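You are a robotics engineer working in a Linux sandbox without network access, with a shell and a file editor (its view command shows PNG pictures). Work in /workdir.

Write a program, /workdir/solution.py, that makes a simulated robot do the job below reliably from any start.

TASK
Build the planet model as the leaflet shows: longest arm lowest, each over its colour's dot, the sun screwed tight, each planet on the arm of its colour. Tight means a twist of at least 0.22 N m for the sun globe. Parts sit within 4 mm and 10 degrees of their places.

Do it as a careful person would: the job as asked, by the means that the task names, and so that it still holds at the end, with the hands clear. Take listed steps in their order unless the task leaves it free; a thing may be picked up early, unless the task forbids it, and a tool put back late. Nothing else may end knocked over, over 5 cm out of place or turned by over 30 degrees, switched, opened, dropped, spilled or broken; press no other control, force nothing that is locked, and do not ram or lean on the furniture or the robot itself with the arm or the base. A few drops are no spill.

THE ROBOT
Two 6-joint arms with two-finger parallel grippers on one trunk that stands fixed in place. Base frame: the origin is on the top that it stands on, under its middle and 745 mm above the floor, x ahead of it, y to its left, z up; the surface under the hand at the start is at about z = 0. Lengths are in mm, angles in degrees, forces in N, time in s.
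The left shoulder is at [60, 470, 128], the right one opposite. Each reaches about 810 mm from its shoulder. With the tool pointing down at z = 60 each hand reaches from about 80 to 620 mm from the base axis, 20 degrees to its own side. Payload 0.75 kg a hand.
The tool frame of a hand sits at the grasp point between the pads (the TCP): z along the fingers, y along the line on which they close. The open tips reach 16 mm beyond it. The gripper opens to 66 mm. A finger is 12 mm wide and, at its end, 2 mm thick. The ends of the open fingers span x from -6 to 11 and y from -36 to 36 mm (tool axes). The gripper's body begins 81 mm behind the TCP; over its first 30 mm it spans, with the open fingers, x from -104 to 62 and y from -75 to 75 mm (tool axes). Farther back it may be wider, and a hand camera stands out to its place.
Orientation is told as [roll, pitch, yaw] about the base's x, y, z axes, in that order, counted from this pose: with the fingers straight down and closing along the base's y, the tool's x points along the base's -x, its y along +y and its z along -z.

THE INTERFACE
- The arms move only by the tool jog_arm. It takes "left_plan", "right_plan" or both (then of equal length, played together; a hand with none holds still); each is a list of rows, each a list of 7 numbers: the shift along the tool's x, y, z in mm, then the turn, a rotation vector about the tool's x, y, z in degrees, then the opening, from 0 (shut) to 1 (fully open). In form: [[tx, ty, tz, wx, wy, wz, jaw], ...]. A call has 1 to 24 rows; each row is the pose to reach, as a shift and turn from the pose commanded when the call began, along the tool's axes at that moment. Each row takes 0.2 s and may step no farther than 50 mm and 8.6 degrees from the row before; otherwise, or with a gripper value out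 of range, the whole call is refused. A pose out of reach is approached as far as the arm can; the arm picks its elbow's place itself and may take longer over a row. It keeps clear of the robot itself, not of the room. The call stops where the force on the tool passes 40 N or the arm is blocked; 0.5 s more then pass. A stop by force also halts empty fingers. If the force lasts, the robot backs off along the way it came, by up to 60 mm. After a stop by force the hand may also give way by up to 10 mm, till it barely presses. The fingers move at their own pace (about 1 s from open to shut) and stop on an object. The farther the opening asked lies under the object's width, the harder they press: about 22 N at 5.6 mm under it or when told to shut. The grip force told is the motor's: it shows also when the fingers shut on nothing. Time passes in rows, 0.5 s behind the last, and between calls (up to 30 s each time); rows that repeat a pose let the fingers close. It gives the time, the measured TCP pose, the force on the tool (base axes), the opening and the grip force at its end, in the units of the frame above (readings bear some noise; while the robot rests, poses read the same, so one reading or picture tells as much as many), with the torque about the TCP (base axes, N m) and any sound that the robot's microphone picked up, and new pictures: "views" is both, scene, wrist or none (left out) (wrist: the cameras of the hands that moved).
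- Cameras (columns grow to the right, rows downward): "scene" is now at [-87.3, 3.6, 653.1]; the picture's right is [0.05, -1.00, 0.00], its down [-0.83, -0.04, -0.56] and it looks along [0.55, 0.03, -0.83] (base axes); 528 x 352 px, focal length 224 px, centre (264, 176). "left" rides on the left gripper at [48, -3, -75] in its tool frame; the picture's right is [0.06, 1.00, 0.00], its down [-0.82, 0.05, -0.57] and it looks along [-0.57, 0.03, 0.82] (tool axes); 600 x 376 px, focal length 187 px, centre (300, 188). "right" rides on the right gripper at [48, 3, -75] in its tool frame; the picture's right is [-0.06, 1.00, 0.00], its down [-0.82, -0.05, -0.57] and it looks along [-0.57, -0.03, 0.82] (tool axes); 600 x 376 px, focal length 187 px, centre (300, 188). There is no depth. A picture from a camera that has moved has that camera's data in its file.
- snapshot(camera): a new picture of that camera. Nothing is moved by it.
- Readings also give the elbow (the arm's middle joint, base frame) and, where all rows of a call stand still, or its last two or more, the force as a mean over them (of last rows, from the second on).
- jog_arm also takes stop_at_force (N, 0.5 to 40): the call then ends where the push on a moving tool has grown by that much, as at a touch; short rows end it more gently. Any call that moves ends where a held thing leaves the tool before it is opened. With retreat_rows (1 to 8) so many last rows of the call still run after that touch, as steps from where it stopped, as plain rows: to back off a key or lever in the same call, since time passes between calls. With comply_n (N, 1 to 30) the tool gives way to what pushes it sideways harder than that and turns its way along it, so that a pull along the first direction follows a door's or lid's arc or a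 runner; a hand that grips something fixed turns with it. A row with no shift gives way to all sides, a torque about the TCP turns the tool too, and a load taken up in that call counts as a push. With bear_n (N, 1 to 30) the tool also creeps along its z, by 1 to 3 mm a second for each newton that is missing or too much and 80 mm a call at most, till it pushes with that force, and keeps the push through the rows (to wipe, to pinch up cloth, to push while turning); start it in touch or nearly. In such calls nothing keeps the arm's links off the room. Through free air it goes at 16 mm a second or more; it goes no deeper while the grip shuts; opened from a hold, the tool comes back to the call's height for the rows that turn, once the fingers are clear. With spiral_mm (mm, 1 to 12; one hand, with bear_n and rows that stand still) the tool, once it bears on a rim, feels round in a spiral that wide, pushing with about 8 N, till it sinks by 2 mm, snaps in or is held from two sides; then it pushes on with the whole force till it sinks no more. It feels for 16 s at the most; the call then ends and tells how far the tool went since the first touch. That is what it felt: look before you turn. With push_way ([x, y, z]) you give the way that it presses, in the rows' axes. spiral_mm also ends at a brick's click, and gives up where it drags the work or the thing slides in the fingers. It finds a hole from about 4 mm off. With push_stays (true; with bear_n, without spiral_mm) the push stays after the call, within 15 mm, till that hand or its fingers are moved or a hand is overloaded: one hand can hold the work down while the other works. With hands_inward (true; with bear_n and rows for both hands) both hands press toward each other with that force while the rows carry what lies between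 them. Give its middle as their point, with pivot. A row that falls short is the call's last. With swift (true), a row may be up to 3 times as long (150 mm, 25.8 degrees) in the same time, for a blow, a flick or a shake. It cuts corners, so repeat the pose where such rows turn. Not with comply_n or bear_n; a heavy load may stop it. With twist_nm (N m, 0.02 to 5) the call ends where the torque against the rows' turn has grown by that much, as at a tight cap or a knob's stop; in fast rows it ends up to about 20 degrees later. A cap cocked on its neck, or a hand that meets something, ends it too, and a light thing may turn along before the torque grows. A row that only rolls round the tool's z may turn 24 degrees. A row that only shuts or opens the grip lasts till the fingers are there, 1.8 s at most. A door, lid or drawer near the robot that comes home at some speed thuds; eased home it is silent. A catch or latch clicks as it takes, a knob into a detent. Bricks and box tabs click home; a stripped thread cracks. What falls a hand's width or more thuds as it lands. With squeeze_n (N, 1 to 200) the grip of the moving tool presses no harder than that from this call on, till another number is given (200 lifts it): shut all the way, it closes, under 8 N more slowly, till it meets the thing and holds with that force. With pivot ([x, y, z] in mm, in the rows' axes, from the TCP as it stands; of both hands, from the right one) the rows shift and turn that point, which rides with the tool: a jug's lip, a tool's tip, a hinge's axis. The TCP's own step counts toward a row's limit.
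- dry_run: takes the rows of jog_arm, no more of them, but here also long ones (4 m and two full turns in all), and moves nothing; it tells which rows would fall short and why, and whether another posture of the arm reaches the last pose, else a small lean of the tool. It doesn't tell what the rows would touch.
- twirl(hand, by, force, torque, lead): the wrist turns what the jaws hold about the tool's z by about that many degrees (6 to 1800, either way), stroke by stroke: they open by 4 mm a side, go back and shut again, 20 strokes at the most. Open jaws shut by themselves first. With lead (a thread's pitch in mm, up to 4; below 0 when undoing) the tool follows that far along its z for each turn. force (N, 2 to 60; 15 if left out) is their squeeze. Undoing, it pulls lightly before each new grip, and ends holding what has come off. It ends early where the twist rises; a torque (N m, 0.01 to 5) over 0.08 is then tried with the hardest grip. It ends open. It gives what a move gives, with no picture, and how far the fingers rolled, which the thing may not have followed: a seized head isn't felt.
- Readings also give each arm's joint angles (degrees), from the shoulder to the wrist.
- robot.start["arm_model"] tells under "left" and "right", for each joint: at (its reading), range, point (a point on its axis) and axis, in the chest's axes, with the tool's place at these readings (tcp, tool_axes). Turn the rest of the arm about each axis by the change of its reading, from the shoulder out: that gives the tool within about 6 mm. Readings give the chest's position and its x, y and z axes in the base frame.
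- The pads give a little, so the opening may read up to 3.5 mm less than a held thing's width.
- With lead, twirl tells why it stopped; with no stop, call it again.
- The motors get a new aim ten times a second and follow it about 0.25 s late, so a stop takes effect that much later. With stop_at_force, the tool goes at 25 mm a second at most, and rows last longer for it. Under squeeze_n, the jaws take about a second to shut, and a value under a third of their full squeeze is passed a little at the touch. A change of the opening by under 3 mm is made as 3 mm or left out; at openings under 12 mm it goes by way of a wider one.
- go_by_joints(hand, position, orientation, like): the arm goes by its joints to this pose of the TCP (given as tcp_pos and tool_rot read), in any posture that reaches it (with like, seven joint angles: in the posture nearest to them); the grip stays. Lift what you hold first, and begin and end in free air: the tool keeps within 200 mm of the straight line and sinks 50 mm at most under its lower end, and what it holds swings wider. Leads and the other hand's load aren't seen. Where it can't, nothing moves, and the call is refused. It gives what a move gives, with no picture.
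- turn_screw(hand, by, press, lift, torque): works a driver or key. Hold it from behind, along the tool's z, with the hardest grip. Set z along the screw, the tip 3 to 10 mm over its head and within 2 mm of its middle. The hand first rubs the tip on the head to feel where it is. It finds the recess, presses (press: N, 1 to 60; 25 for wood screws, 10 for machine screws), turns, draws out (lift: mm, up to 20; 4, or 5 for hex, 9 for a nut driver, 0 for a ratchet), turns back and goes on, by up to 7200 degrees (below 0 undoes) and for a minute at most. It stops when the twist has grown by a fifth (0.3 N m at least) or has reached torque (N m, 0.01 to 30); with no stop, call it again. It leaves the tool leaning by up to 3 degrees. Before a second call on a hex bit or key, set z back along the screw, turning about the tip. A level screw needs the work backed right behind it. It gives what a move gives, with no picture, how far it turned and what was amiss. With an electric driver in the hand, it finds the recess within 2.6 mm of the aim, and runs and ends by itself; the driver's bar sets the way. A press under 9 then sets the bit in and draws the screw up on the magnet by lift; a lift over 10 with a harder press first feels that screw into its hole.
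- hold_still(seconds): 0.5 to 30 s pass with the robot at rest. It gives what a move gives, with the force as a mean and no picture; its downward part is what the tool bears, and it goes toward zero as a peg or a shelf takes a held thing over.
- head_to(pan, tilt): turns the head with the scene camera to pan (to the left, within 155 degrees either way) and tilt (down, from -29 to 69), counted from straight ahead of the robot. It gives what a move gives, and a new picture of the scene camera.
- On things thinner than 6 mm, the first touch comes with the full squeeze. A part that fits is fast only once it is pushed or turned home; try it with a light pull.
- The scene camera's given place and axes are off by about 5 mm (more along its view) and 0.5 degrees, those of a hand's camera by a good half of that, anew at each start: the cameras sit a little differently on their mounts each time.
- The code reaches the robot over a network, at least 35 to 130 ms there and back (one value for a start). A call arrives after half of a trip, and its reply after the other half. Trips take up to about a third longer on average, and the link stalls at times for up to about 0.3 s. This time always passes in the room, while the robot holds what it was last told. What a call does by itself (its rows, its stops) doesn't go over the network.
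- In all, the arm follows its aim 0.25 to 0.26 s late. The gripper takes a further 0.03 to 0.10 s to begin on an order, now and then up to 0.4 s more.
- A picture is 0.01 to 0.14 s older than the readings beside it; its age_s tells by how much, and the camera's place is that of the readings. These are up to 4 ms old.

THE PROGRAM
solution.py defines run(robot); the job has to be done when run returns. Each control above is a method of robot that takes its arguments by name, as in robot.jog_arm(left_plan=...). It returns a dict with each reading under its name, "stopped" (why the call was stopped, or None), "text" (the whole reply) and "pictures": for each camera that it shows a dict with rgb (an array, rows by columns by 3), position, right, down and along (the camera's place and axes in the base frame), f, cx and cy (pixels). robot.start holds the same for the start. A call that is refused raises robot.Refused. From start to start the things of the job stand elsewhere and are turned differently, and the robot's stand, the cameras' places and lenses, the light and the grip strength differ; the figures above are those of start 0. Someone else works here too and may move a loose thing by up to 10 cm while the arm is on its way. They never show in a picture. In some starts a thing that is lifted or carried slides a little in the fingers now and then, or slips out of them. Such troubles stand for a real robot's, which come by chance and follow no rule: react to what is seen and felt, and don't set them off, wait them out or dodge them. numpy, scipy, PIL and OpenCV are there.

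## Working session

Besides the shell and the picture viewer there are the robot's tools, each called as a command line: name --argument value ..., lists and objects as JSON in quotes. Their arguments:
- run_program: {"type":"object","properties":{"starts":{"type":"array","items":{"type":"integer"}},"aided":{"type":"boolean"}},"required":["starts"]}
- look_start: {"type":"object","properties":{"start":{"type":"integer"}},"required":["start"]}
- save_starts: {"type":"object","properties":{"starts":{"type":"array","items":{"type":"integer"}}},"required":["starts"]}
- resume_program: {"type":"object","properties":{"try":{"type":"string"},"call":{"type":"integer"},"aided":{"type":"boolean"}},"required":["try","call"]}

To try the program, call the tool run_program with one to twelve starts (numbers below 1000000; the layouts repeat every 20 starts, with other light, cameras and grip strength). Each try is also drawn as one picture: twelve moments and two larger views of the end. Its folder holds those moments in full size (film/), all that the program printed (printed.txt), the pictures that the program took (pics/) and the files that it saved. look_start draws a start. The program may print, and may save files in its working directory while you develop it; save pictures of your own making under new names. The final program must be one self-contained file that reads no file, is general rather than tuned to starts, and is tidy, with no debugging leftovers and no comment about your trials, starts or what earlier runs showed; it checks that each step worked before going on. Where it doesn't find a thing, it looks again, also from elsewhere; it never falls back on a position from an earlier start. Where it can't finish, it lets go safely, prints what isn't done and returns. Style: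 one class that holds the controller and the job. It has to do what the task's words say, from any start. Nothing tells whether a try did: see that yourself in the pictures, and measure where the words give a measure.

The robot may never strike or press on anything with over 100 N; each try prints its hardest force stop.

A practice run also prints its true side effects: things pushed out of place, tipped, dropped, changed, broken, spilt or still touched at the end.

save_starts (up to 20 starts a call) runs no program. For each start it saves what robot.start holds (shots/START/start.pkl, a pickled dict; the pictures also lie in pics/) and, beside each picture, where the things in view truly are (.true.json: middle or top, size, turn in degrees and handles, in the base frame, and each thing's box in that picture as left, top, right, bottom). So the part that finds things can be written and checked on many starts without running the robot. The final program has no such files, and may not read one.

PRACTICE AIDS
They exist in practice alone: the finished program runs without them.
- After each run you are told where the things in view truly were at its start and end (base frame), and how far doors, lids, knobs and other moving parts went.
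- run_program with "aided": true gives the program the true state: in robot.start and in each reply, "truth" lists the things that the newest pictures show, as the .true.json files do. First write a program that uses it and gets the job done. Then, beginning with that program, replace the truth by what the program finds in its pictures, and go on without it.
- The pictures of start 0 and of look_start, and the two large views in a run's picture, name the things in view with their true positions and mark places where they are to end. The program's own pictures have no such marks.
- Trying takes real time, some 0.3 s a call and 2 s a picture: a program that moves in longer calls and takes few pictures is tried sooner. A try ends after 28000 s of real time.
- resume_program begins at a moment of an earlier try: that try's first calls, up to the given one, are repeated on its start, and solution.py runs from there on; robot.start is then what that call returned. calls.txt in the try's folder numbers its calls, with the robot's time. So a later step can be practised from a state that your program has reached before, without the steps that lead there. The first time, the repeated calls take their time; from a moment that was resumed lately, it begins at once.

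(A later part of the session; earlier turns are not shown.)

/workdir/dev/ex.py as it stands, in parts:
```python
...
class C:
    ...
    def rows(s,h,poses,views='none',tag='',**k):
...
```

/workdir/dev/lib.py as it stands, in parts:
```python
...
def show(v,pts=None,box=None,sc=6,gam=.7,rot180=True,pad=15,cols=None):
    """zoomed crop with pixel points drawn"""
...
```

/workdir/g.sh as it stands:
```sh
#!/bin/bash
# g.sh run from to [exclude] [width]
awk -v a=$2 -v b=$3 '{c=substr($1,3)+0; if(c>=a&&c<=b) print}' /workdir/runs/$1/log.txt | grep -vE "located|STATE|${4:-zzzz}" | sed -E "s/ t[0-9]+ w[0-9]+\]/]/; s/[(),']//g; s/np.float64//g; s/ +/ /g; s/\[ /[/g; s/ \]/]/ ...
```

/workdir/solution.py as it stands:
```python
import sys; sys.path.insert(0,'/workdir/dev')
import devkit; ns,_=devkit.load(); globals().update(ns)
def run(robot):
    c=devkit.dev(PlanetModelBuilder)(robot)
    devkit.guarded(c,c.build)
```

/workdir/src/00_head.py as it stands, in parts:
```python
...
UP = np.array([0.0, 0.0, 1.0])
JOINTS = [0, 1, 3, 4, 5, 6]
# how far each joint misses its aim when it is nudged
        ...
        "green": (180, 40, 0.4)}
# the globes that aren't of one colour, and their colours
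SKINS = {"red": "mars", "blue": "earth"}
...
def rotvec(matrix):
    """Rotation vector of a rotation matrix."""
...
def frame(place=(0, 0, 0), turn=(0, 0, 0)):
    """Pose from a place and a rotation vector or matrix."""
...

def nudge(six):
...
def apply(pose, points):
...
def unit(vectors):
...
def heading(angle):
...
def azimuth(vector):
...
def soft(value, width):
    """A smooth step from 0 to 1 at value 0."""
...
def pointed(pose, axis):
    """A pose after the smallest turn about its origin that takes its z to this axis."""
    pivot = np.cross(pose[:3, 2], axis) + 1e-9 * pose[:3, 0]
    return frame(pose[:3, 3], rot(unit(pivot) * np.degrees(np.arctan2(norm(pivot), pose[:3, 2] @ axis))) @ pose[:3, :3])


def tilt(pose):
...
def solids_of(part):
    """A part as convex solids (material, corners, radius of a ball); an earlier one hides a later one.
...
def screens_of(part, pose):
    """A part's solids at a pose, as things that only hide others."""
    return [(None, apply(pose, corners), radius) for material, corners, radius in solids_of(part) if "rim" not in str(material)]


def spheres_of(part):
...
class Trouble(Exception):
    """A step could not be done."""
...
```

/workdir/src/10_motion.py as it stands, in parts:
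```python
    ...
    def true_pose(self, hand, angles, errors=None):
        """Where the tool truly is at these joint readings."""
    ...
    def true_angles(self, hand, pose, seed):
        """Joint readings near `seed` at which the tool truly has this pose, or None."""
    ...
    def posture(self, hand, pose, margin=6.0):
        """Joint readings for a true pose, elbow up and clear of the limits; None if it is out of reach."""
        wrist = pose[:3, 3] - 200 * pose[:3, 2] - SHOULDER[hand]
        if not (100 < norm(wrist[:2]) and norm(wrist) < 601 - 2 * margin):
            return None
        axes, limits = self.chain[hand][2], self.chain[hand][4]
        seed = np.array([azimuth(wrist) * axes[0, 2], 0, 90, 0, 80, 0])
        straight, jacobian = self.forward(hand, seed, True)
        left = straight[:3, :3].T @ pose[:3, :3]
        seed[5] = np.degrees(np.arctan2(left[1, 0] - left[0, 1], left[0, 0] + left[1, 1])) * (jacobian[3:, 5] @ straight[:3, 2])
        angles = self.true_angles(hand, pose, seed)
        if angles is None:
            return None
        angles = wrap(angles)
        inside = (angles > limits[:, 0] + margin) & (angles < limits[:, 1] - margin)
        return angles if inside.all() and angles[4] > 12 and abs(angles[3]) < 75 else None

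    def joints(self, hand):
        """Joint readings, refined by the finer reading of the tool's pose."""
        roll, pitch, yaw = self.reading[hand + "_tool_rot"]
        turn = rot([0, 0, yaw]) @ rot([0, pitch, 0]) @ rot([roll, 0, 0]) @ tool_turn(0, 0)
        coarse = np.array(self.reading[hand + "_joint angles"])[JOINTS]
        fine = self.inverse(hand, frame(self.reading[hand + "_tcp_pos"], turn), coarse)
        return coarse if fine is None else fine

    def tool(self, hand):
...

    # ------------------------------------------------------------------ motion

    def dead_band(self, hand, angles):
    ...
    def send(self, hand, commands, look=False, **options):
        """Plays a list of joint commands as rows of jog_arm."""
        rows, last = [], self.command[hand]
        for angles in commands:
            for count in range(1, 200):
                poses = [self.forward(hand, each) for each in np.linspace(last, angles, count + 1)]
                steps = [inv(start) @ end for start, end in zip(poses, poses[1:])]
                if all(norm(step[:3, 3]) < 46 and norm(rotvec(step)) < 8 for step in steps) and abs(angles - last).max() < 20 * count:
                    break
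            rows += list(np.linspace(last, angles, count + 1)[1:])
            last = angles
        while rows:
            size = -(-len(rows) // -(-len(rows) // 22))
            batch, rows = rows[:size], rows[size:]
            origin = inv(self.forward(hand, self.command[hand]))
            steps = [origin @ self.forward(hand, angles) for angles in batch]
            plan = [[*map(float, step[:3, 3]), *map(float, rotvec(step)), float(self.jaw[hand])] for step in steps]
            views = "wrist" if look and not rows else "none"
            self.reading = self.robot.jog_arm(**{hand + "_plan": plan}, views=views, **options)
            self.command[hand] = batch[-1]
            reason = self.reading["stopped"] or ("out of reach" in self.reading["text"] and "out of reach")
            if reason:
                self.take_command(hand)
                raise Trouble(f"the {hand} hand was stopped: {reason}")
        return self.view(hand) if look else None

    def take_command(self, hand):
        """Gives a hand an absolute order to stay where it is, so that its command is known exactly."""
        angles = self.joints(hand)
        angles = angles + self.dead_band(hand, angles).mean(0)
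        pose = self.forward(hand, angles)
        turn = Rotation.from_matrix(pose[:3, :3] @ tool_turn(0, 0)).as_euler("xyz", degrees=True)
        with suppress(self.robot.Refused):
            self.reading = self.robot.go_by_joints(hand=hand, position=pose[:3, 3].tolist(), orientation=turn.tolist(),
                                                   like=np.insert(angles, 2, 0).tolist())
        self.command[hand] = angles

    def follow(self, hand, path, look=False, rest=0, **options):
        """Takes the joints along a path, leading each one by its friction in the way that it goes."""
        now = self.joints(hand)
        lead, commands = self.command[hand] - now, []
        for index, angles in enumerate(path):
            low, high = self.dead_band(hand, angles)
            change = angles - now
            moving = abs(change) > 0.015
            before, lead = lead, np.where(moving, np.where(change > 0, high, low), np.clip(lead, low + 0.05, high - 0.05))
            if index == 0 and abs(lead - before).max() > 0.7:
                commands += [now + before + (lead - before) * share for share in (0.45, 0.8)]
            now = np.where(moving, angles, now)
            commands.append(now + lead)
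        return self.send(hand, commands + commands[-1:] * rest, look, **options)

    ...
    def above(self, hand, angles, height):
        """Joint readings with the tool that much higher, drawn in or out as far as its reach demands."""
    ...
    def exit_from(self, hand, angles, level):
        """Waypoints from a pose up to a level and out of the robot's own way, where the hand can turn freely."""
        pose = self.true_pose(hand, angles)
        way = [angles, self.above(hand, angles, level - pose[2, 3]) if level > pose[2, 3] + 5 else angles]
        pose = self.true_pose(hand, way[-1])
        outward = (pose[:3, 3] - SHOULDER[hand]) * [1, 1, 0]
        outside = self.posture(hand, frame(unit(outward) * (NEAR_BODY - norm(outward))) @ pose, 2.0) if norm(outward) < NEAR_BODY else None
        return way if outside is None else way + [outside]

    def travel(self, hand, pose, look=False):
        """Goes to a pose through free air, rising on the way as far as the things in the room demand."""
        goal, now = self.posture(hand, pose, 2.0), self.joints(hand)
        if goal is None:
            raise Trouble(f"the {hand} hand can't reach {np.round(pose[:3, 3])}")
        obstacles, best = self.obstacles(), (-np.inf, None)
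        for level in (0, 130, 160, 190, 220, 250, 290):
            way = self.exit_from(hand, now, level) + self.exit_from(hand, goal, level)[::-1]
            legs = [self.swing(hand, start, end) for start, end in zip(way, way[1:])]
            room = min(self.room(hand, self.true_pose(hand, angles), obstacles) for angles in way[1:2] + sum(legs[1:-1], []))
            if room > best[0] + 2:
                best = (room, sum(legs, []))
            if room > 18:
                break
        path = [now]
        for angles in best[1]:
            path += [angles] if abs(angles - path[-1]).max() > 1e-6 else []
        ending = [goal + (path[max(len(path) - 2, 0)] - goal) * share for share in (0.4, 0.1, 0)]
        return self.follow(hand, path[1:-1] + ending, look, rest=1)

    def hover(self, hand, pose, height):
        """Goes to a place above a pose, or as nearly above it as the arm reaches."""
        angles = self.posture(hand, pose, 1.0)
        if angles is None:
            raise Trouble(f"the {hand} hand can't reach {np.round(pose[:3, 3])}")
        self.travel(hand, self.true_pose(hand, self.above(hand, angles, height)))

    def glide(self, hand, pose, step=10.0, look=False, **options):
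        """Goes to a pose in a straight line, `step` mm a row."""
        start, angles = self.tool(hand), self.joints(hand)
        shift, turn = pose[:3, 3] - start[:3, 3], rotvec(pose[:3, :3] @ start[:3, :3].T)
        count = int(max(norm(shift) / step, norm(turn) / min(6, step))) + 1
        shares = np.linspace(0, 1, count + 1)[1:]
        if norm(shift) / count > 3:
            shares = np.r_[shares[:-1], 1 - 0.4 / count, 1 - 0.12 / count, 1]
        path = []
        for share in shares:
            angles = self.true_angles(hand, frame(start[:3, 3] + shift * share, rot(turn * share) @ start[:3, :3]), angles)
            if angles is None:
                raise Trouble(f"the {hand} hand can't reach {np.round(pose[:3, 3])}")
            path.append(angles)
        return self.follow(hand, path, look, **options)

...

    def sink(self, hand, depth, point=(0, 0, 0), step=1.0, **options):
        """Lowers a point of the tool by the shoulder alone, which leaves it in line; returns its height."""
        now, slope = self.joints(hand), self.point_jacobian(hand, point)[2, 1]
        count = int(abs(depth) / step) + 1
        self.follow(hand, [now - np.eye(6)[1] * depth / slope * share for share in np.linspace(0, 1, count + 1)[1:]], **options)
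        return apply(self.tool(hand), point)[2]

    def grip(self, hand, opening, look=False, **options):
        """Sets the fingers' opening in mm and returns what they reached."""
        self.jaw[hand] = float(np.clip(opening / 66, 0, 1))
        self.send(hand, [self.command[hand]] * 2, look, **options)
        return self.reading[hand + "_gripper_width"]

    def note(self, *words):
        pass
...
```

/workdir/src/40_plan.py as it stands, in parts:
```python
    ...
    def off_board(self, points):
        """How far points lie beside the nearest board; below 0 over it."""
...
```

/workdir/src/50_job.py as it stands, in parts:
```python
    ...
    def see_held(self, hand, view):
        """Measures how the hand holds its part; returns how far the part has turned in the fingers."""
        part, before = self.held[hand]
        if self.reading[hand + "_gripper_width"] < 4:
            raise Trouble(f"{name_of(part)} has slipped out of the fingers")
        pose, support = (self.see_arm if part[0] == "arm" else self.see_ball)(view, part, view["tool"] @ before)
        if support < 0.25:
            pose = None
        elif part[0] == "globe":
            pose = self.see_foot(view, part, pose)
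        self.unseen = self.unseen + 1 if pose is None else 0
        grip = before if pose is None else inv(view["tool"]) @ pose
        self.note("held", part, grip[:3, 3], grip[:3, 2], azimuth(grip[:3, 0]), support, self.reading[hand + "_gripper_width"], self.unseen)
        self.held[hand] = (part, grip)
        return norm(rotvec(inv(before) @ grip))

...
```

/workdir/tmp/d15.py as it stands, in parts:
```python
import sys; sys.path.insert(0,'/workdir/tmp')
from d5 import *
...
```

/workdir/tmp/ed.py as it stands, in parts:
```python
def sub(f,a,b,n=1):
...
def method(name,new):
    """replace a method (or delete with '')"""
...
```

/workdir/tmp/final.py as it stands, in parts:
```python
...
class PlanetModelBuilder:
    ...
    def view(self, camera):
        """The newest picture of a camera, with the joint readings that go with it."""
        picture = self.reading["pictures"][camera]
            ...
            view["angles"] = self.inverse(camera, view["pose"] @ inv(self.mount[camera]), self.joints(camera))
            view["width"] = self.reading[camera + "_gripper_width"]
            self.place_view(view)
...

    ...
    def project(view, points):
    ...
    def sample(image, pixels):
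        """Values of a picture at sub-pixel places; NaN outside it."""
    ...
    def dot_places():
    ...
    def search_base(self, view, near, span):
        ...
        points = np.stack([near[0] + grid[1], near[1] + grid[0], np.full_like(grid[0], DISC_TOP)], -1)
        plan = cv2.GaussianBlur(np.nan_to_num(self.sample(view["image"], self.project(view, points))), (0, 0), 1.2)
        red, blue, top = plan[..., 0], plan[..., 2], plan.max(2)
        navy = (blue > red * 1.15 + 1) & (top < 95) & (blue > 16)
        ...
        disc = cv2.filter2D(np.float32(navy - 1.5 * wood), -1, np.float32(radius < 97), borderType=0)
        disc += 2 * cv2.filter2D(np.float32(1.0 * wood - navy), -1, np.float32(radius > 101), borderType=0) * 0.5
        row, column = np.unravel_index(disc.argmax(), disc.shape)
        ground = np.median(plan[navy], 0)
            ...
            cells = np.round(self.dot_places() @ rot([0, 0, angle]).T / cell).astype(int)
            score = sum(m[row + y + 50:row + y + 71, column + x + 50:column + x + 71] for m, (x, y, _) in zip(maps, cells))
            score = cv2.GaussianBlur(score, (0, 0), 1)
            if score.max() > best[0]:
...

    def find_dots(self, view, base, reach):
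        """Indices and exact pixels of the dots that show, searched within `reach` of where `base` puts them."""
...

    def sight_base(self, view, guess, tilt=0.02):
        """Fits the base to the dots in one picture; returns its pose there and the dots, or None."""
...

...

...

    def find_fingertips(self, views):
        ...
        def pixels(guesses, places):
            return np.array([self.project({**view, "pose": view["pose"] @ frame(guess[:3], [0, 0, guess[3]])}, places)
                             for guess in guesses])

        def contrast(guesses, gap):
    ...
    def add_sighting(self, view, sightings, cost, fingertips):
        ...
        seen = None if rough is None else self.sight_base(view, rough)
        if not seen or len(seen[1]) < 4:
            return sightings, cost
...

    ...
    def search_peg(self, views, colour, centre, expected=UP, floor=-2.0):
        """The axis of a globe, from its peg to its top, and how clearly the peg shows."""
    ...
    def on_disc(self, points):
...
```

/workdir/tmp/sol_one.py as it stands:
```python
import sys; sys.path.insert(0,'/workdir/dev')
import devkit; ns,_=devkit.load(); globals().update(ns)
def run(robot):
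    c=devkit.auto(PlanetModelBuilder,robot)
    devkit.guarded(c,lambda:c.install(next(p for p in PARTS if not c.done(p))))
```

```bash
cd /workdir && cat > tmp/e1.py <<'E'
import sys; sys.path.insert(0,'/workdir/tmp')
from ed import *
method('locate','''
    def fit_globe(self, views, part, centre):
        """Fits a loose globe, upright or lying; the ringed one, where it suits badly, also as it would lie any way round."""
        colour, solids = part[1], solids_of(part)
        best = self.fit(views, solids[:-1], frame(centre), [3, 3, 3, *FIXED])
        centre = best[0][:3, 3]
        ground = DISC_TOP if self.on_disc(centre) else BOARD_TOP * soft(-self.off_board(centre), 6)
        axis, clear = self.search_peg(views, colour, centre, UP, min(ground, centre[2] - GLOBES[colour]) - 4)
        self.note("peg", colour, axis, clear, centre[2] - GLOBES[colour], ground)
        # a ball that is clear of the ground stands on its peg, unless the peg shows plainly elsewhere
        if axis[2] < 0.87 and clear > np.interp(centre[2] - GLOBES[colour] - ground, [3, 11], [-1, 6]):
            best = self.fit(views, solids, pointed(best[0], axis), [2, 2, 2, 6, 6, 0.01])
        if colour == "yellow" and best[1] < 0.65:
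            lies = [self.fit(views, solids, frame(centre, heading(way) * 46), [2, 2, 2, 12, 12, 0.01])
                    for way in range(0, 360, 40)]
            best = max(best, *lies, key=lambda fit: fit[1] + 0.15 * (fit is best))
        return best

    def locate(self, part, views, near=None):
        """Pose of a loose part in these pictures, near a place or anywhere on the table; None if it doesn't show."""
        search, fit = (self.search_arm, self.fit_arm) if part[0] == "arm" else (self.search_ball, self.fit_globe)
        guess, score = search(views, part[1], near)
        if score < 0.45:
            return None
        pose, support = fit(views, part, guess)
        self.note("located", part, score, support, pose[:3, 3], tilt(pose))
        return pose if support > 0.3 else None
''')
sub('00','''JOINTS = [''','''# the spread of three values that a fit is to leave alone
FIXED = (0.01, 0.01, 0.01)
JOINTS = [''')
E
python tmp/e1.py; cp tmp/sol_one.py solution.py; sed -n 940,956p runs/036_start13/calls.txt | cut -c1-60
```

```text
940 1448.3 s jog_arm
941 1451.0 s jog_arm
942 1451.0 s snapshot
943 1452.3 s jog_arm
944 1457.3 s jog_arm
945 1462.4 s jog_arm
946 1466.8 s jog_arm
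947 1468.2 s jog_arm
948 1469.6 s jog_arm
949 1472.0 s jog_arm
950 1474.6 s jog_arm
951 1477.2 s jog_arm
952 1479.5 s jog_arm
953 1482.1 s jog_arm
954 1484.9 s jog_arm
955 1488.5 s jog_arm
956 1493.2 s jog_arm
```

resume_program --try "036_start13" --call 942 --aided true

```text
start 13: the program ran to its end; ended at 1572 s after 73 calls; force stops 0; side effects: none; picture: runs/037_start13/film.png
truly, at the start (base frame, mm): planet model base middle [245.0, 75.0, 60.0], turned 168.0 degrees; purple planet arm middle [277.0, 344.0, 55.0], turned -3.0 degrees; neptune globe middle [383.0, -236.0, 27.0], turned -149.0 degrees; teal planet arm middle [275.0, 461.0, 50.0], turned -3.0 degrees; uranus globe middle [208.0, -375.0, 28.0], turned 55.0 degrees; yellow planet arm middle [258.0, 287.0, 44.0], turned -3.0 degrees; saturn globe middle [324.0, -132.0, 17.0], turned 170.0 degrees; orange planet arm middle [256.0, 404.0, 39.0], turned -3.0 degrees; jupiter globe middle [471.0, -194.0, 34.0], turned 154.0 degrees; red planet arm middle [422.0, 395.0, 33.0], turned 177.0 degrees; mars globe middle [245.0, -225.0, 23.0], turned 36.0 degrees; blue planet arm middle [414.0, 255.0, 28.0], turned -39.0 degrees; earth globe middle [340.0, -345.0, 27.0], turned 180.0 degrees; white planet arm middle [438.0, 452.0, 22.0], turned 177.0 degrees; venus globe middle [196.0, -184.0, 25.0], turned -159.0 degrees; grey planet arm middle [439.0, 336.0, 17.0], turned 177.0 degrees
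truly, at the end (base frame, mm): planet model base middle [246.0, -14.0, 60.0], turned 147.0 degrees; purple planet arm middle [185.0, 28.0, 65.0], turned 146.0 degrees; neptune globe middle [383.0, -236.0, 27.0], turned -149.0 degrees; teal planet arm middle [302.0, -51.0, 71.0], turned -33.0 degrees; uranus globe middle [209.0, -376.0, 28.0], turned 56.0 degrees; yellow planet arm middle [243.0, -73.0, 76.0], turned -93.0 degrees; saturn globe middle [239.0, -138.0, 124.0], turned -16.0 degrees; orange planet arm middle [248.0, 37.0, 82.0], turned 88.0 degrees; jupiter globe middle [251.0, 94.0, 127.0], turned 178.0 degrees; red planet arm middle [208.0, -34.0, 87.0], turned -153.0 degrees; mars globe middle [164.0, -56.0, 116.0], turned 49.0 degrees; blue planet arm middle [278.0, 2.0, 92.0], turned 27.0 degrees; earth globe middle [316.0, 22.0, 118.0], turned -117.0 degrees; white planet arm middle [221.0, 2.0, 98.0], turned 147.0 degrees; venus globe middle [191.0, 22.0, 118.0], turned -173.0 degrees; grey planet arm middle [266.0, -27.0, 103.0], turned -34.0 degrees
(np.float64(0.1964953673148656), '036_start13', 942)
```

```bash
cd /workdir && ./g.sh 037_start13 0 2000 'socket|foot' 150 | head -40
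```

```text
[c945 v195] peg yellow [-0.73 0.38 0.56] 3.39 2.52 0.04
[c948 v196] pick globe yellow [315.12 -126.94 20.05] [315.53 -129.6 22.03] [315.26 -126.96 20.17] 0.68 46.66
[c957 v196] at grip [-0.93 0.17 -0.42]
[c958 v196] gripped globe yellow 32.0 41.94 32.8
[c961 v197] held globe yellow [1.68 0.08 5.4] [-0.57 0.7 -0.44] -123.29 0.49 32.0 0
[c962 v198] held globe yellow [1.72 0.02 5.42] [-0.55 0.68 -0.49] -120.64 0.78 32.0 0
[c965 v198] put down globe yellow [137.56 -210.2 25.58] 60.54
[c971 v200] peg yellow [-0.79 -0.39 0.47] 2.54 3.21 0.0
[c974 v201] pick globe yellow [136.13 -241.36 20.71] [136.95 -241.07 23.56] [136.06 -241.54 21.11] 0.91 44.92
[c983 v201] at grip [-0.04 0.4 0.1]
[c984 v201] gripped globe yellow 51.8 54.0 33.0
[c987 v202] held globe yellow [3.65 -0.02 10.33] [-0.64 0. -0.77] 33.68 0.8 51.8 0
[c990 v203] base 0.85 [248.51 -8.56 0.02] 144.31 0.19
[c990 v203] held globe yellow [3.58 -0.07 10.29] [-0.64 0. -0.77] 33.79 0.72 51.8 0
[c993 v204] held globe yellow [3.61 -0.09 10.31] [-0.63 -0. -0.78] 33.36 0.72 51.8 0
[c1002 v205] try 0.0 0 0.19 -0.28 1.79 1.43
[c1005 v206] held globe yellow [3.63 -0.07 10.32] [-0.63 0.01 -0.78] 32.84 0.75 51.8 0
[c1011 v207] try 2.3 0 -2.92 0.1 -3.7 -5.56
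[c1011 v207] rest 6.68 [-4.2 -4.3 1.5]
[c1012 v207] rest 1.6 [-6.0 -10.7 8.2]
[c1015 v208] mounted globe yellow [-0.33 -1.39 1.39] 0.78
```

```bash
cd /workdir && cat tmp/d8.py | head -30; python tmp/d8.py sun '036*' | tail -22 | cut -c1-170; python tmp/d12.py '036*' | cut -c1-170 | tail -22
```

```text
import sys,re,glob,collections,numpy as np
D=collections.defaultdict(list)
for run in sorted(sum((glob.glob('/workdir/runs/'+a) for a in sys.argv[2:]),[])):
    cur=None; T=collections.defaultdict(list)
    try: L=open(run+'/log.txt').readlines()
    except: continue
    for l in L:
        m=re.search(r"held \('globe', '(\w+)'\)",l)
        if m: cur=m[1]
        m=re.search(r"\] try (.*)",l)
        if m: T[cur].append(list(map(float,m[1].split())))
    for k,v in T.items(): D[k].append((run.split('/')[-1].replace('_start','/')[1:],np.array(v)))
for k,v in D.items():
    ok=np.array([t[-1] for _,t in v if t[-1,4]<-2.5]); print(k,'tries',[len(t) for _,t in v],'in: ahead %.2f±%.2f side %.2f±%.2f'%(ok[:,2].mean(),ok[:,2].std(),ok[:,3].mean(),ok[:,3].std()))
    if k in sys.argv[1].split(','):
        for r,t in v: print('   ',r,' '.join('(%.1f %.1f %.1f)'%tuple(x[2:5]) for x in t[-5:]))
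sun tries [1, 1, 1, 1, 2, 1, 2, 1, 1, 1, 1] in: ahead -0.43±0.55 side 0.31±0.31
    36/0 (-1.1 0.6 -6.5)
    36/11 (0.1 0.5 -4.9)
    36/12 (-0.3 0.0 -6.7)
    36/13 (-0.0 0.1 -4.6)
    36/14 (1.6 0.0 0.0) (0.2 0.9 -5.2)
    36/17 (-1.1 0.7 -8.2)
    36/19 (1.5 2.2 1.4) (-1.4 -0.1 -4.8)
    36/22 (-0.8 0.3 -8.3)
    36/36 (0.2 0.3 -3.3)
    36/4 (-0.6 -0.1 -4.3)
    36/5 (-0.1 0.1 -6.6)
grey tries [4, 1, 1, 14, 2, 1, 1, 1, 7, 1, 1] in: ahead -0.34±0.53 side 0.51±0.29
white tries [1, 1, 2, 3, 1, 1, 2, 4, 4, 1, 2] in: ahead -0.49±0.56 side -0.23±0.34
blue tries [4, 1, 3, 2, 1, 1, 1, 1, 1, 3, 1] in: ahead -0.43±0.56 side 0.21±0.50
red tries [1, 2, 1, 2, 1, 1, 1, 1, 1, 2, 2] in: ahead -0.23±0.67 side -0.19±0.27
orange tries [3, 2, 2, 2, 2, 1, 3, 1, 1, 1, 2] in: ahead -1.50±0.73 side -0.14±0.21
yellow tries [1, 1, 1, 1, 2, 4, 1, 2, 2, 1] in: ahead -0.47±1.96 side 0.84±0.50
teal tries [1, 2, 2, 1, 1, 1, 1, 2, 1, 1, 1] in: ahead -0.33±0.50 side 0.04±0.23
purple tries [3, 1, 1, 1, 2, 2, 1, 2, 3, 2, 1] in: ahead 0.52±0.64 side 0.01±0.32
36/0 c512 globe grey from [ 505. -154.    8.] t56.89 at [ 121. -207.    8.] t64.97 moved [ 0. -1. -1.] t63.48
36/0 c545 globe grey from [ 121. -208.    7.] t63.48 T at [ 330. -417.   18.] t6.58 moved [ -9.  -6. -11.] t72.84
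36/11 c454 globe sun from [ 407. -151.   30.] t92.84 at [ 154. -208.   24.] t66.47 moved [ 2. -1. -3.] t73.42
36/12 c441 globe sun from [ 391. -274.   30.] t88.96 at [ 137. -207.   24.] t65.18 moved [ 1.  0. -2.] t73.26
36/12 c656 globe blue from [ 421. -228.   19.] t147.15 at [ 122. -193.   11.] t121.85 moved [ 8. -7. -1.] t65.28
36/14 c206 arm teal from [205. 465.   9.] t1.08 at [266. 160.   0.] t0.71 moved [ 1. -0.  0.] t1.88
36/14 c776 globe orange from [ 439. -155.   28.] t76.8 at [ 136. -191.   17.] t63.92 moved [ 5. -2.  1.] t67.43
36/19 c439 globe sun from [ 423. -159.   31.] t89.91 at [ 410. -383.   26.] t64.05 moved [ 2. -0. -2.] t72.99
36/22 c146 arm teal from [150. 379.   8.] t0.14 at [331. 432.  -0.] t1.66 moved [ 2. -0.  0.] t1.64
36/22 c768 globe red from [ 172. -282.    9.] t86.98 at [ 394. -179.   10.] t64.23 moved [-1.  2. -0.] t71.88
36/22 c971 globe teal from [ 171. -403.   28.] t0.0 at [ 408. -209.   24.] t30.01 moved [  6.   2. -10.] t58.26
36/4 c95 arm purple from [193. 379.   8.] t0.41 at [251. 176.  -1.] t1.12 moved [ 1. -1.  1.] t0.22
36/5 c118 arm purple from [201. 432.   9.] t0.17 at [282. 288.  -0.] t0.85 moved [ 2. -1.  0.] t0.4
36/5 c308 arm orange from [204. 489.   8.] t0.69 at [266. 288.   0.] t0.48 moved [ 2. -1. -0.] t0.43
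```

```bash
cd /workdir && ./g.sh 036_start13 560 735 'socket|foot|base|peg' 120 | grep -E "try|TROUBLE|held globe grey" | awk '/held/{n++; if(n%5!=1) next} {print}' | head -24; echo; ./g.sh 036_start11 790 860 'socket|foot|base' 140 | head -24; echo;  ./g.sh 036_start22 296 345 'socket|foot|base' 140 | head -24
```

```text
[c561 v123] held globe grey [0.6 -0. 11.32] [-0.38 0.01 -0.92] -118.91 0.47 14.2 0
[c566 v124] try 0.0 0 0.96 -0.21 -0.35 -0.29
[c575 v126] try -0.1 0 1.16 -0.71 0.26 0.05
[c581 v128] try 0.0 0 0.63 -0.25 -0.13 -0.43
[c591 v130] try 0.2 0 0.24 -1.03 0.96 0.06
[c606 v132] try 0.4 0 0.52 -0.85 1.26 0.59
[c609 v133] held globe grey [1.36 -0.16 10.17] [-0.42 -0. -0.91] -118.3 0.55 14.2 0
[c625 v134] try 0.8 0 0.25 0.67 -0.27 -0.73
[c640 v136] try 0.4 0 -0.1 -0.48 0.36 -0.23
[c656 v138] try 0.7 0 1.13 -2.91 1.49 0.35
[c674 v140] try 1.0 0 0.87 -0.7 1.37 0.02
[c684 v142] try 1.2 0 1.26 1.73 1.53 0.48
[c687 v143] held globe grey [1.62 0.05 9.48] [-0.5 -0.01 -0.86] -116.98 0.47 14.2 0
[c702 v144] try 1.6 0 -0.7 1.9 1.18 -0.34
[c717 v146] try 1.6 0 -2.73 -0.43 1.31 -0.53
[c718 v146] TROUBLE the grey globe doesnt go into its place
[c734 v150] try 0.0 0 -1.4 0.23 -7.15 -7.35

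[c791 v170] mounted globe orange [-0.86 -0.66 2.02] 0.65
[c794 v172] peg yellow [-0.21 -0.77 0.6] 0.66 21.35 7.99
[c797 v173] pick globe yellow [332.18 -109.45 37.75] [331.6 -112.02 37.92] [331.88 -109.33 36.52] 0.85 0.0
[c804 v173] at grip [-0.13 0.09 0.47]
[c805 v173] gripped globe yellow 52.0 54.0 22.3
[c808 v174] held globe yellow [1.45 -0.02 7.88] [-0.62 -0.02 -0.78] -89.44 0.62 52.0 0
[c810 v175] held globe yellow [1.52 0.14 7.91] [-0.62 -0.02 -0.78] -89.12 0.64 52.0 0
[c813 v176] held globe yellow [1.47 0.1 7.88] [-0.62 -0.01 -0.79] -90.05 0.64 52.0 0
[c816 v177] try 0.0 0 1.37 1.48 -6.48 -6.62
[c816 v177] rest 5.65 [-1.1 -0.1 4.1]
[c817 v177] rest 2.61 [-2.7 -2.8 5.6]
[c818 v177] rest 2.61 [-2.6 -1.9 6.3]
[c822 v178] mounted globe yellow [-1.44 -1.47 2.9] 0.76
[c822 v178] TROUBLE the yellow globe isnt seated
[c827 v180] peg yellow [0. 0. 1.] 0.0 113.69 7.99
[c830 v182] peg teal [0. 0. 1.] 0.0 11.42 0.93
[c832 v183] pick globe teal [286.03 -335.41 25.42] [286.08 -336.45 24.98] [286.8 -335.9 24.1] 0.87 0.0
[c839 v183] at grip [0.35 0.56 -0.12]
[c840 v183] gripped globe teal 26.3 28.0 21.8
[c843 v184] held globe teal [2.53 -0.07 8.63] [-0.41 -0.01 -0.91] -147.26 0.88 26.3 0
[c845 v185] held globe teal [2.55 0.06 8.63] [-0.42 -0.01 -0.91] -147.22 0.88 26.3 0
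[c848 v186] held globe teal [2.55 -0.05 8.62] [-0.41 -0.01 -0.91] -147.21 0.87 26.3 0
[c859 v187] try 0.0 0 -0.09 -0.15 -0.82 -1.26

[c298 v77] at grip [0.42 -0.23 1.11]
[c299 v77] gripped arm red 23.4 24.2 33.3
[c302 v78] held arm red [-1.27 0.26 19.6] [0.17 -0.01 -0.98] 30.43 0.72 23.4 0
[c305 v79] held arm red [-0.43 0.35 18.65] [0.14 -0.02 -0.99] 29.83 0.78 23.4 0
[c305 v79] aim [-0.55 -0.31 136.95] [0.5 -1.78 0.61]
[c315 v80] held arm red [0.13 0.43 18.13] [0.11 -0.02 -0.99] 29.31 0.82 23.4 0
[c315 v80] aim [1.35 0.18 113.37] [-0.48 -1.75 0.41]
[c320 v80] settled [0.13 -0.17 110.41]
[c322 v81] held arm red [0.27 0.52 17.86] [0.11 -0.03 -0.99] 29.12 0.83 23.4 0
[c322 v81] aim [0.75 1.78 97.95] [-1.96 -0.57 0.05]
[c323 v81] down [0.65 1.77 25.45] [1.4 0.4 12.8]
[c324 v81] down [0.83 1.59 3.28] [-2.8 8.9 6.7]
[c325 v81] down [0.62 1.73 3.05] [-2.2 8.9 10.2]
[c325 v81] TROUBLE the red arm sticks on the post
[c328 v82] held arm red [0.07 0.5 17.94] [0.12 -0.04 -0.99] 29.32 0.83 23.5 0
[c330 v83] held arm red [-0.02 0.59 18.04] [0.12 -0.05 -0.99] 29.2 0.86 23.5 0
[c330 v83] aim [-0.4 -2.02 135.34] [-0.19 -0.2 0.27]
[c335 v84] held arm red [0.41 0.66 17.64] [0.1 -0.05 -0.99] 28.92 0.83 23.5 0
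[c335 v84] aim [-1.35 0.46 111.23] [-0.18 -1.13 0.35]
[c336 v84] settled [-0.09 -0.22 108.52]
[c338 v85] held arm red [0.76 0.72 17.19] [0.09 -0.06 -0.99] 28.63 0.79 23.5 0
[c338 v85] aim [0.69 2.26 100.47] [-1.67 -1.41 -0.05]
[c340 v86] held arm red [0.76 0.78 17.16] [0.09 -0.06 -0.99] 28.59 0.82 23.5 0
[c340 v86] aim [0.44 2.2 106.82] [-1.53 -1.26 0.14]
```

```bash
cd /workdir && grep -H "base lifted" runs/0[23]*/log.txt | awk '{split($1,a,"\\[c"); if(a[2]+0>120) print}' | cut -c1-120; grep -H "left the tool" runs/*/log.txt | cut -c1-90; grep -il "crack" runs/*/texts.txt; cat runs/03[56]*/texts.txt | grep -ioE "(sound|heard|microphone)[^/]*" | sed -E 's/[0-9.]+/N/g' | sort | uniq -c | sort -rn | head; cat dev/build.py
```

```text
runs/035_start7/log.txt:[c164 v40 t250 w458] base lifted 1.78 [183.28  -6.45  18.45]
runs/036_start14/log.txt:[c125 v41 t268 w499] base lifted 0.0 [174.66   5.42  18.2 ]
runs/020_start15/log.txt:[c209 v59 t421 w521] TROUBLE the left hand was stopped: stopped i
runs/020_start6/log.txt:[c332 v65 t447 w595] TROUBLE the left hand was stopped: stopped in
runs/031_start10/log.txt:[c125 v44 t328 w726] TROUBLE the left hand was stopped: stopped i
runs/031_start2/log.txt:[c75 v35 t226 w538] TROUBLE the left hand was stopped: stopped in 
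runs/035_start1/log.txt:[c262 v64 t468 w786] TROUBLE the left hand was stopped: stopped in
runs/035_start10/log.txt:[c56 v31 t162 w300] TROUBLE the left hand was stopped: stopped in
runs/035_start16/log.txt:[c55 v31 t164 w275] TROUBLE the left hand was stopped: stopped in
runs/035_start18/log.txt:[c195 v51 t372 w605] TROUBLE the left hand was stopped: stopped i
runs/036_start22/log.txt:[c281 v74 t541 w1014] TROUBLE the left hand was stopped: stopped 
"""assemble the self-contained solution from src/, without the logging"""
import glob,ast,re
code=''.join(open(f).read() for f in sorted(glob.glob('/workdir/src/*.py')))
drop=set()
for n in ast.walk(ast.parse(code)):
    if isinstance(n,ast.FunctionDef) and n.name in('note','checkpoint'): drop|=set(range(n.lineno-1,n.end_lineno+1))
    if isinstance(n,ast.Expr) and isinstance(n.value,ast.Call) and getattr(n.value.func,'attr','') in('note','checkpoint'): drop|=set(range(n.lineno,n.end_lineno+1))
code='\n'.join(l for i,l in enumerate(code.split('\n'),1) if i not in drop and not l.endswith('# log'))
code=re.sub(r'([^\n])\n(    # -----)',r'\1\n\n\2',code)
code=code.rstrip()+'\n\n\ndef run(robot):\n    PlanetModelBuilder(robot).build()\n'
tree=ast.parse(code); open('/workdir/tmp/final.py','w').write(code)
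# unused names
for f in ast.walk(tree):
    if isinstance(f,ast.FunctionDef):
        st={n.id for n in ast.walk(f) if isinstance(n,ast.Name) and isinstance(n.ctx,ast.Store)}|{a.arg for a in f.args.args}; ld={n.id for n in ast.walk(f) if isinstance(n,ast.Name) and isinstance(n.ctx,ast.Load)}
        if st-ld-{'_'}: print('unused in',f.name,st-ld-{'_'})
        if len(re.findall(r'\b'+f.name+r'\b',code))<2 and f.name!='__init__': print('unused def',f.name)
for n in set(re.findall(r'\b[A-Z][A-Z_]+\b',code)):
    if len(re.findall(r'\b'+n+r'\b',code))<2 and 'cv2.'+n not in code: print('unused const',n)
print(len(code.split('\n')),'lines; longest',max(map(len,code.split('\n'))),'over 130:',sum(len(l)>130 for l in code.split('\n')))
```

```bash
cd /workdir && cat runs/03[56]*/texts.txt | cut -d' ' -f3- | tr '/' '\n' | sed -E 's/-?[0-9.]+/N/g; s/^ +//; s/ +$//' | cut -c1-110 | sort | uniq -c | sort -rn | head -24; python dev/build.py; awk 'length>120 {print FILENAME": "FNR": "length}' src/*.py | wc -l;  awk 'length>120' tmp/final.py | wc -l; python -m black --version; python -m flake8 --version; python -m pyflakes --version; python -m pylint --version
```

```text
  10294 right joints allow a turn about the tool's z of: [N, N]
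   6899 left joints allow a turn about the tool's z of: [N, N]
   2745 taken
   2356 right hand would fall short: row N, N (row N: the arm would meet the robot's body; short by N mm and N degrees
    735 every row is in reach
    322 left hand would fall short: row N, N (row N: the arm would meet the robot's body; short by N mm and N degrees;
    185 
     77 right hand would fall short: row N, N, N, N (row N: the arm would meet the robot's body; short by N mm and N d
     66 right hand would fall short: row N (row N: the arm would meet the robot's body; short by N mm and N degrees; n
     63 left hand would fall short: row N, N, N, N (row N: the arm would meet the robot's body; short by N mm and N de
     51 left hand would fall short: row N, N, N (row N: the arm would meet the robot's body; short by N mm and N degre
     46 left hand would fall short: row N (row N: the arm would meet the robot's body; short by N mm and N degrees; no
     23 right hand would fall short: row N, N, N (row N: the arm would meet the robot's body; short by N mm and N degr
     19 stopped in row N (right hand): the torque grew by the amount asked; the commanded pose is now the measured one
     12 left hand would fall short: row N (row N: the arm would meet the robot's body; short by N mm and N degrees; an
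     11 right hand out of reach, approached as far as the arm can: row N (row N: the arm would meet the robot's body; 
      5 stopped in row N (left hand): the held thing left the tool; the commanded pose is now the measured one
      2 right hand would fall short: row N (row N: the arm would meet the robot's body; short by N mm and N degrees; a
unused def on_level
unused in ground_under {'self'}
unused in hand_for {'self'}
unused in mount_arm {'attempt'}
2029 lines; longest 162 over 130: 28
83
79
python3.13: No module named black
python3.13: No module named flake8
python3.13: No module named pyflakes
python3.13: No module named pylint
```

```bash
cd /workdir && grep -c "dry_run" runs/036*/texts.txt | tr '\n' ' '; cp -r src tmp/src_036; cat > tmp/e1.py <<'E'
import sys; sys.path.insert(0,'/workdir/tmp')
from ed import *
method('on_level','')
# ---- head
sub('00','''    return [(None, apply(pose, corners), radius) for material, corners, radius in solids_of(part) if "rim" not in str(material)]
''','''    return [(None, apply(pose, corners), radius)
            for material, corners, radius in solids_of(part) if material not in RIMS]
''')
sub('00','''# the globes that aren't of one''','''RIMS = ("rim", "far rim")
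# the globes that aren't of one''')
sub('00','''    return frame(pose[:3, 3], rot(unit(pivot) * np.degrees(np.arctan2(norm(pivot), pose[:3, 2] @ axis))) @ pose[:3, :3])
''','''    angle = np.degrees(np.arctan2(norm(pivot), pose[:3, 2] @ axis))
    return frame(pose[:3, 3], rot(unit(pivot) * angle) @ pose[:3, :3])
''')
# ---- motion
sub('10','''        seed[5] = np.degrees(np.arctan2(left[1, 0] - left[0, 1], left[0, 0] + left[1, 1])) * (jacobian[3:, 5] @ straight[:3, 2])
''','''        seed[5] = azimuth([left[0, 0] + left[1, 1], left[1, 0] - left[0, 1]]) * (jacobian[3:, 5] @ straight[:3, 2])
''')
sub('10','''    def joints(self, hand):''','''    def needed_posture(self, hand, pose, margin=1.0):
        """Joint readings for a pose that the hand has to reach."""
        angles = self.posture(hand, pose, margin)
        if angles is None:
            raise Trouble(f"the {hand} hand can't reach {np.round(pose[:3, 3])}")
        return angles

    def joints(self, hand):''')
sub('10','''    # ------------------------------------------------------------------ motion
''','''    def opening(self, hand):
        return self.reading[hand + "_gripper_width"]

    # ------------------------------------------------------------------ motion
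''')
sub('10','''                if all(norm(step[:3, 3]) < 46 and norm(rotvec(step)) < 8 for step in steps) and abs(angles - last).max() < 20 * count:
''','''                short = all(norm(step[:3, 3]) < 46 and norm(rotvec(step)) < 8 for step in steps)
                if short and abs(angles - last).max() < 20 * count:
''')
sub('10','''            self.reading = self.robot.go_by_joints(hand=hand, position=pose[:3, 3].tolist(), orientation=turn.tolist(),
''','''            self.reading = self.robot.go_by_joints(hand=hand, position=pose[:3, 3].tolist(), orientation=turn.tolist(),
''')
sub('10','''            moving = abs(change) > 0.015
            before, lead = lead, np.where(moving,''','''            moving, before = abs(change) > 0.015, lead
            lead = np.where(moving,''')
sub('10','''        outside = self.posture(hand, frame(unit(outward) * (NEAR_BODY - norm(outward))) @ pose, 2.0) if norm(outward) < NEAR_BODY else None
''','''        if norm(outward) >= NEAR_BODY:
            return way
        outside = self.posture(hand, frame(unit(outward) * NEAR_BODY - outward) @ pose, 2.0)
''')
sub('10','''        goal, now = self.posture(hand, pose, 2.0), self.joints(hand)
        if goal is None:
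            raise Trouble(f"the {hand} hand can't reach {np.round(pose[:3, 3])}")
''','''        goal, now = self.needed_posture(hand, pose, 2.0), self.joints(hand)
''')
sub('10','''            room = min(self.room(hand, self.true_pose(hand, angles), obstacles) for angles in way[1:2] + sum(legs[1:-1], []))
''','''            passage = sum(legs[1:-1], way[1:2])
            room = min(self.room(hand, self.true_pose(hand, angles), obstacles) for angles in passage)
''')
sub('10','''        angles = self.posture(hand, pose, 1.0)
        if angles is None:
            raise Trouble(f"the {hand} hand can't reach {np.round(pose[:3, 3])}")
        self.travel(hand, self.true_pose(hand, self.above(hand, angles, height)))
''','''        self.travel(hand, self.true_pose(hand, self.above(hand, self.needed_posture(hand, pose), height)))
''')
sub('10','''            angles = self.true_angles(hand, frame(start[:3, 3] + shift * share, rot(turn * share) @ start[:3, :3]), angles)
''','''            between = frame(start[:3, 3] + shift * share, rot(turn * share) @ start[:3, :3])
            angles = self.true_angles(hand, between, angles)
''')
sub('10','''        count = int(abs(depth) / step) + 1
        self.follow(hand, [now - np.eye(6)[1] * depth / slope * share for share in np.linspace(0, 1, count + 1)[1:]], **options)
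        return apply(self.tool(hand), point)[2]
''','''        self.follow(hand, np.linspace(now, now - np.eye(6)[1] * depth / slope, int(abs(depth) / step) + 2)[1:])
''')
sub('10','''step=1.0, **options):
        """Lowers a point of the tool by the shoulder alone, which leaves it in line; returns its height."""''','''step=1.0):
        """Lowers a point of the tool by the shoulder alone, which leaves it in line."""''')
sub('10','''    def grip(self, hand, opening, look=False, **options):''','''    def grip(self, hand, opening, **options):''')
sub('10','''[self.command[hand]] * 2, look, **options)''','''[self.command[hand]] * 2, **options)''')
sub('10','''    def glide(self, hand, pose, step=10.0, look=False, **options):''','''    def glide(self, hand, pose, step, rest=0):''')
sub('10','''        return self.follow(hand, path, look, **options)''','''        self.follow(hand, path, rest=rest)''')
sub('10','''    def follow(self, hand, path, look=False, rest=0, **options):
        """Takes the joints along a path, leading each one by its friction in the way that it goes."""''','''    def follow(self, hand, path, look=False, rest=0):
        """Takes the joints along a path, leading each one by its friction, and lets them rest for some rows."""''')
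sub('10','''commands[-1:] * rest, look, **options)''','''commands[-1:] * rest, look)''')
sub('10','''"""Plays a list of joint commands as rows of jog_arm."""''','''"""Plays a list of joint commands as rows of jog_arm; with `look`, returns the hand's picture at the end."""''')
# ---- camera
sub('20','''        plan = cv2.GaussianBlur(np.nan_to_num(self.sample(view["image"], self.project(view, points))), (0, 0), 1.2)
''','''        plan = cv2.GaussianBlur(np.nan_to_num(self.sample(view["image"], self.project(view, points))), (0, 0), 1.2)
''')
sub('20','''        disc += 2 * cv2.filter2D(np.float32(1.0 * wood - navy), -1, np.float32(radius > 101), borderType=0) * 0.5
''','''        disc += cv2.filter2D(np.float32(1.0 * wood - navy), -1, np.float32(radius > 101), borderType=0)
''')
sub('20','''            score = sum(m[row + y + 50:row + y + 71, column + x + 50:column + x + 71] for m, (x, y, _) in zip(maps, cells))
''','''            cells += [column + 50, row + 50, 0]
            score = sum(likeness[y:y + 21, x:x + 21] for likeness, (x, y, _) in zip(maps, cells))
''')
method('find_dots','''
    def find_dot(self, view, base, middle, reach):
        """The exact pixel of a dot's middle, searched within `reach` of where `base` puts it; NaN if it doesn't show."""
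        spokes = heading(np.arange(0, 360, 15.0))
        radii = np.arange(DOT_RADIUS - reach, DOT_RADIUS + reach, 0.25)
        basis, every, missing = np.c_[spokes[:, :2], np.ones(len(spokes))], np.arange(len(spokes)), np.full(2, np.nan)
        for _ in range(2):
            points = apply(base, middle + radii[:, None] * spokes[:, None])
            lines = self.sample(view["image"], self.project(view, points))
            if np.isnan(lines).any():
                return missing
            inner = np.median(lines[:, :3].reshape(-1, 3), 0)
            outer = np.median(lines[:, -8:-4].reshape(-1, 3), 0)
            share = (lines - outer) @ (inner - outer) / (norm(inner - outer) ** 2 + 1e-6)
            edge = np.argmax(share < 0.5, 1)
            good = (edge > 2) & (edge < len(radii) - 7) & (norm(inner - outer) > 20)
            edge = np.clip(edge, 1, len(radii) - 7)
            good &= norm(lines[every, edge + 6] - outer, axis=1) < 0.3 * norm(inner - outer)
            if good.sum() < 10:
                return missing
            before, after = share[every, edge - 1], share[every, edge]
            found = radii[edge] - 0.25 * (0.5 - after) / (before - after + 1e-9)
            for _ in range(3):
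                x, y, radius = np.linalg.lstsq(basis[good], found[good], rcond=None)[0]
                miss = abs(found - basis @ [x, y, radius])
                good &= miss < max(0.35, 2.5 * np.median(miss[good]))
            middle = middle + [x, y, 0]
        clear = good.sum() >= 14 and abs(radius - DOT_RADIUS) < 0.9
        return self.project(view, apply(base, middle)) if clear else missing
''')
method('sight_base','''
    def sight_base(self, view, guess):
        """Fits the base to the dots in one picture; returns its pose, the dots' indices and their pixels, or None."""
        def misses(six, dots, pixels):
            seen = self.project(view, apply(guess @ nudge(six), dots)) - pixels
            return np.r_[seen.ravel(), six * [0.002, 0.002, 0.007, 0.02, 0.02, 0.002]]

        pose, places = guess, self.dot_places()
        for reach in (7, 5, 4):
            found = np.array([self.find_dot(view, pose, middle, reach) for middle in places])
            shown = np.nonzero(np.isfinite(found[:, 0]))[0]
            if len(shown) < 3:
                return None
            fit = least_squares(misses, np.zeros(6), loss="soft_l1", f_scale=0.2, args=(places[shown], found[shown]))
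            pose = guess @ nudge(fit.x)
        shown = shown[norm(fit.fun[:-6].reshape(-1, 2), axis=1) < 0.5]
        return (pose, shown, found[shown]) if len(shown) >= 4 else None
''')
sub('20','''        if not seen or len(seen[1]) < 4:''','''        if seen is None:''')
sub('20','''            return np.array([self.project({**view, "pose": view["pose"] @ frame(guess[:3], [0, 0, guess[3]])}, places)
                             for guess in guesses])
''','''            cameras = [view["pose"] @ frame(guess[:3], [0, 0, guess[3]]) for guess in guesses]
            return np.array([self.project({**view, "pose": camera}, places) for camera in cameras])
''')
E
python tmp/e1.py; sed -i 's/self\.reading\[hand + "_gripper_width"\]/self.opening(hand)/g' src/*.py; python - <<'E'
import sys; sys.path.insert(0,'/workdir/tmp')
from ed import *
sub('10','''        return self.opening(hand)

    # ---''','''        return self.reading[hand + "_gripper_width"]

    # ---''')
sub('20','self.reading[camera + "_gripper_width"]','self.opening(camera)')
E
grep -n "\.sink(" src/*.py | grep -v "^[^:]*:[0-9]*: *self.sink"; awk 'length>120 && !/self.note/ {print FILENAME":"FNR": "$0}' src/[012]*.py
```

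```text
runs/036_start0/texts.txt:28 runs/036_start11/texts.txt:37 runs/036_start12/texts.txt:21 runs/036_start13/texts.txt:43 runs/036_start14/texts.txt:69 runs/036_start17/texts.txt:54 runs/036_start19/texts.txt:29 runs/036_start22/texts.txt:91 runs/036_start36/texts.txt:41 runs/036_start4/texts.txt:68 runs/036_start5/texts.txt:67 src/00_head.py:178:                 ("rim", bore + UP * HUB_HEIGHT, 0), ("far rim", bore, 0), ("rim", circle(HUB_RADIUS, HUB_HEIGHT, 36), 0),
src/20_camera.py:87:         """The exact pixel of a dot's middle, searched within `reach` of where `base` puts it; NaN if it doesn't show."""
src/20_camera.py:189:         for turn, slant, distance, tip in ((0, 30, 330, 0), (-55, 25, 300, 10), (-100, 15, 270, -8), (-30, 45, 330, -15),
```

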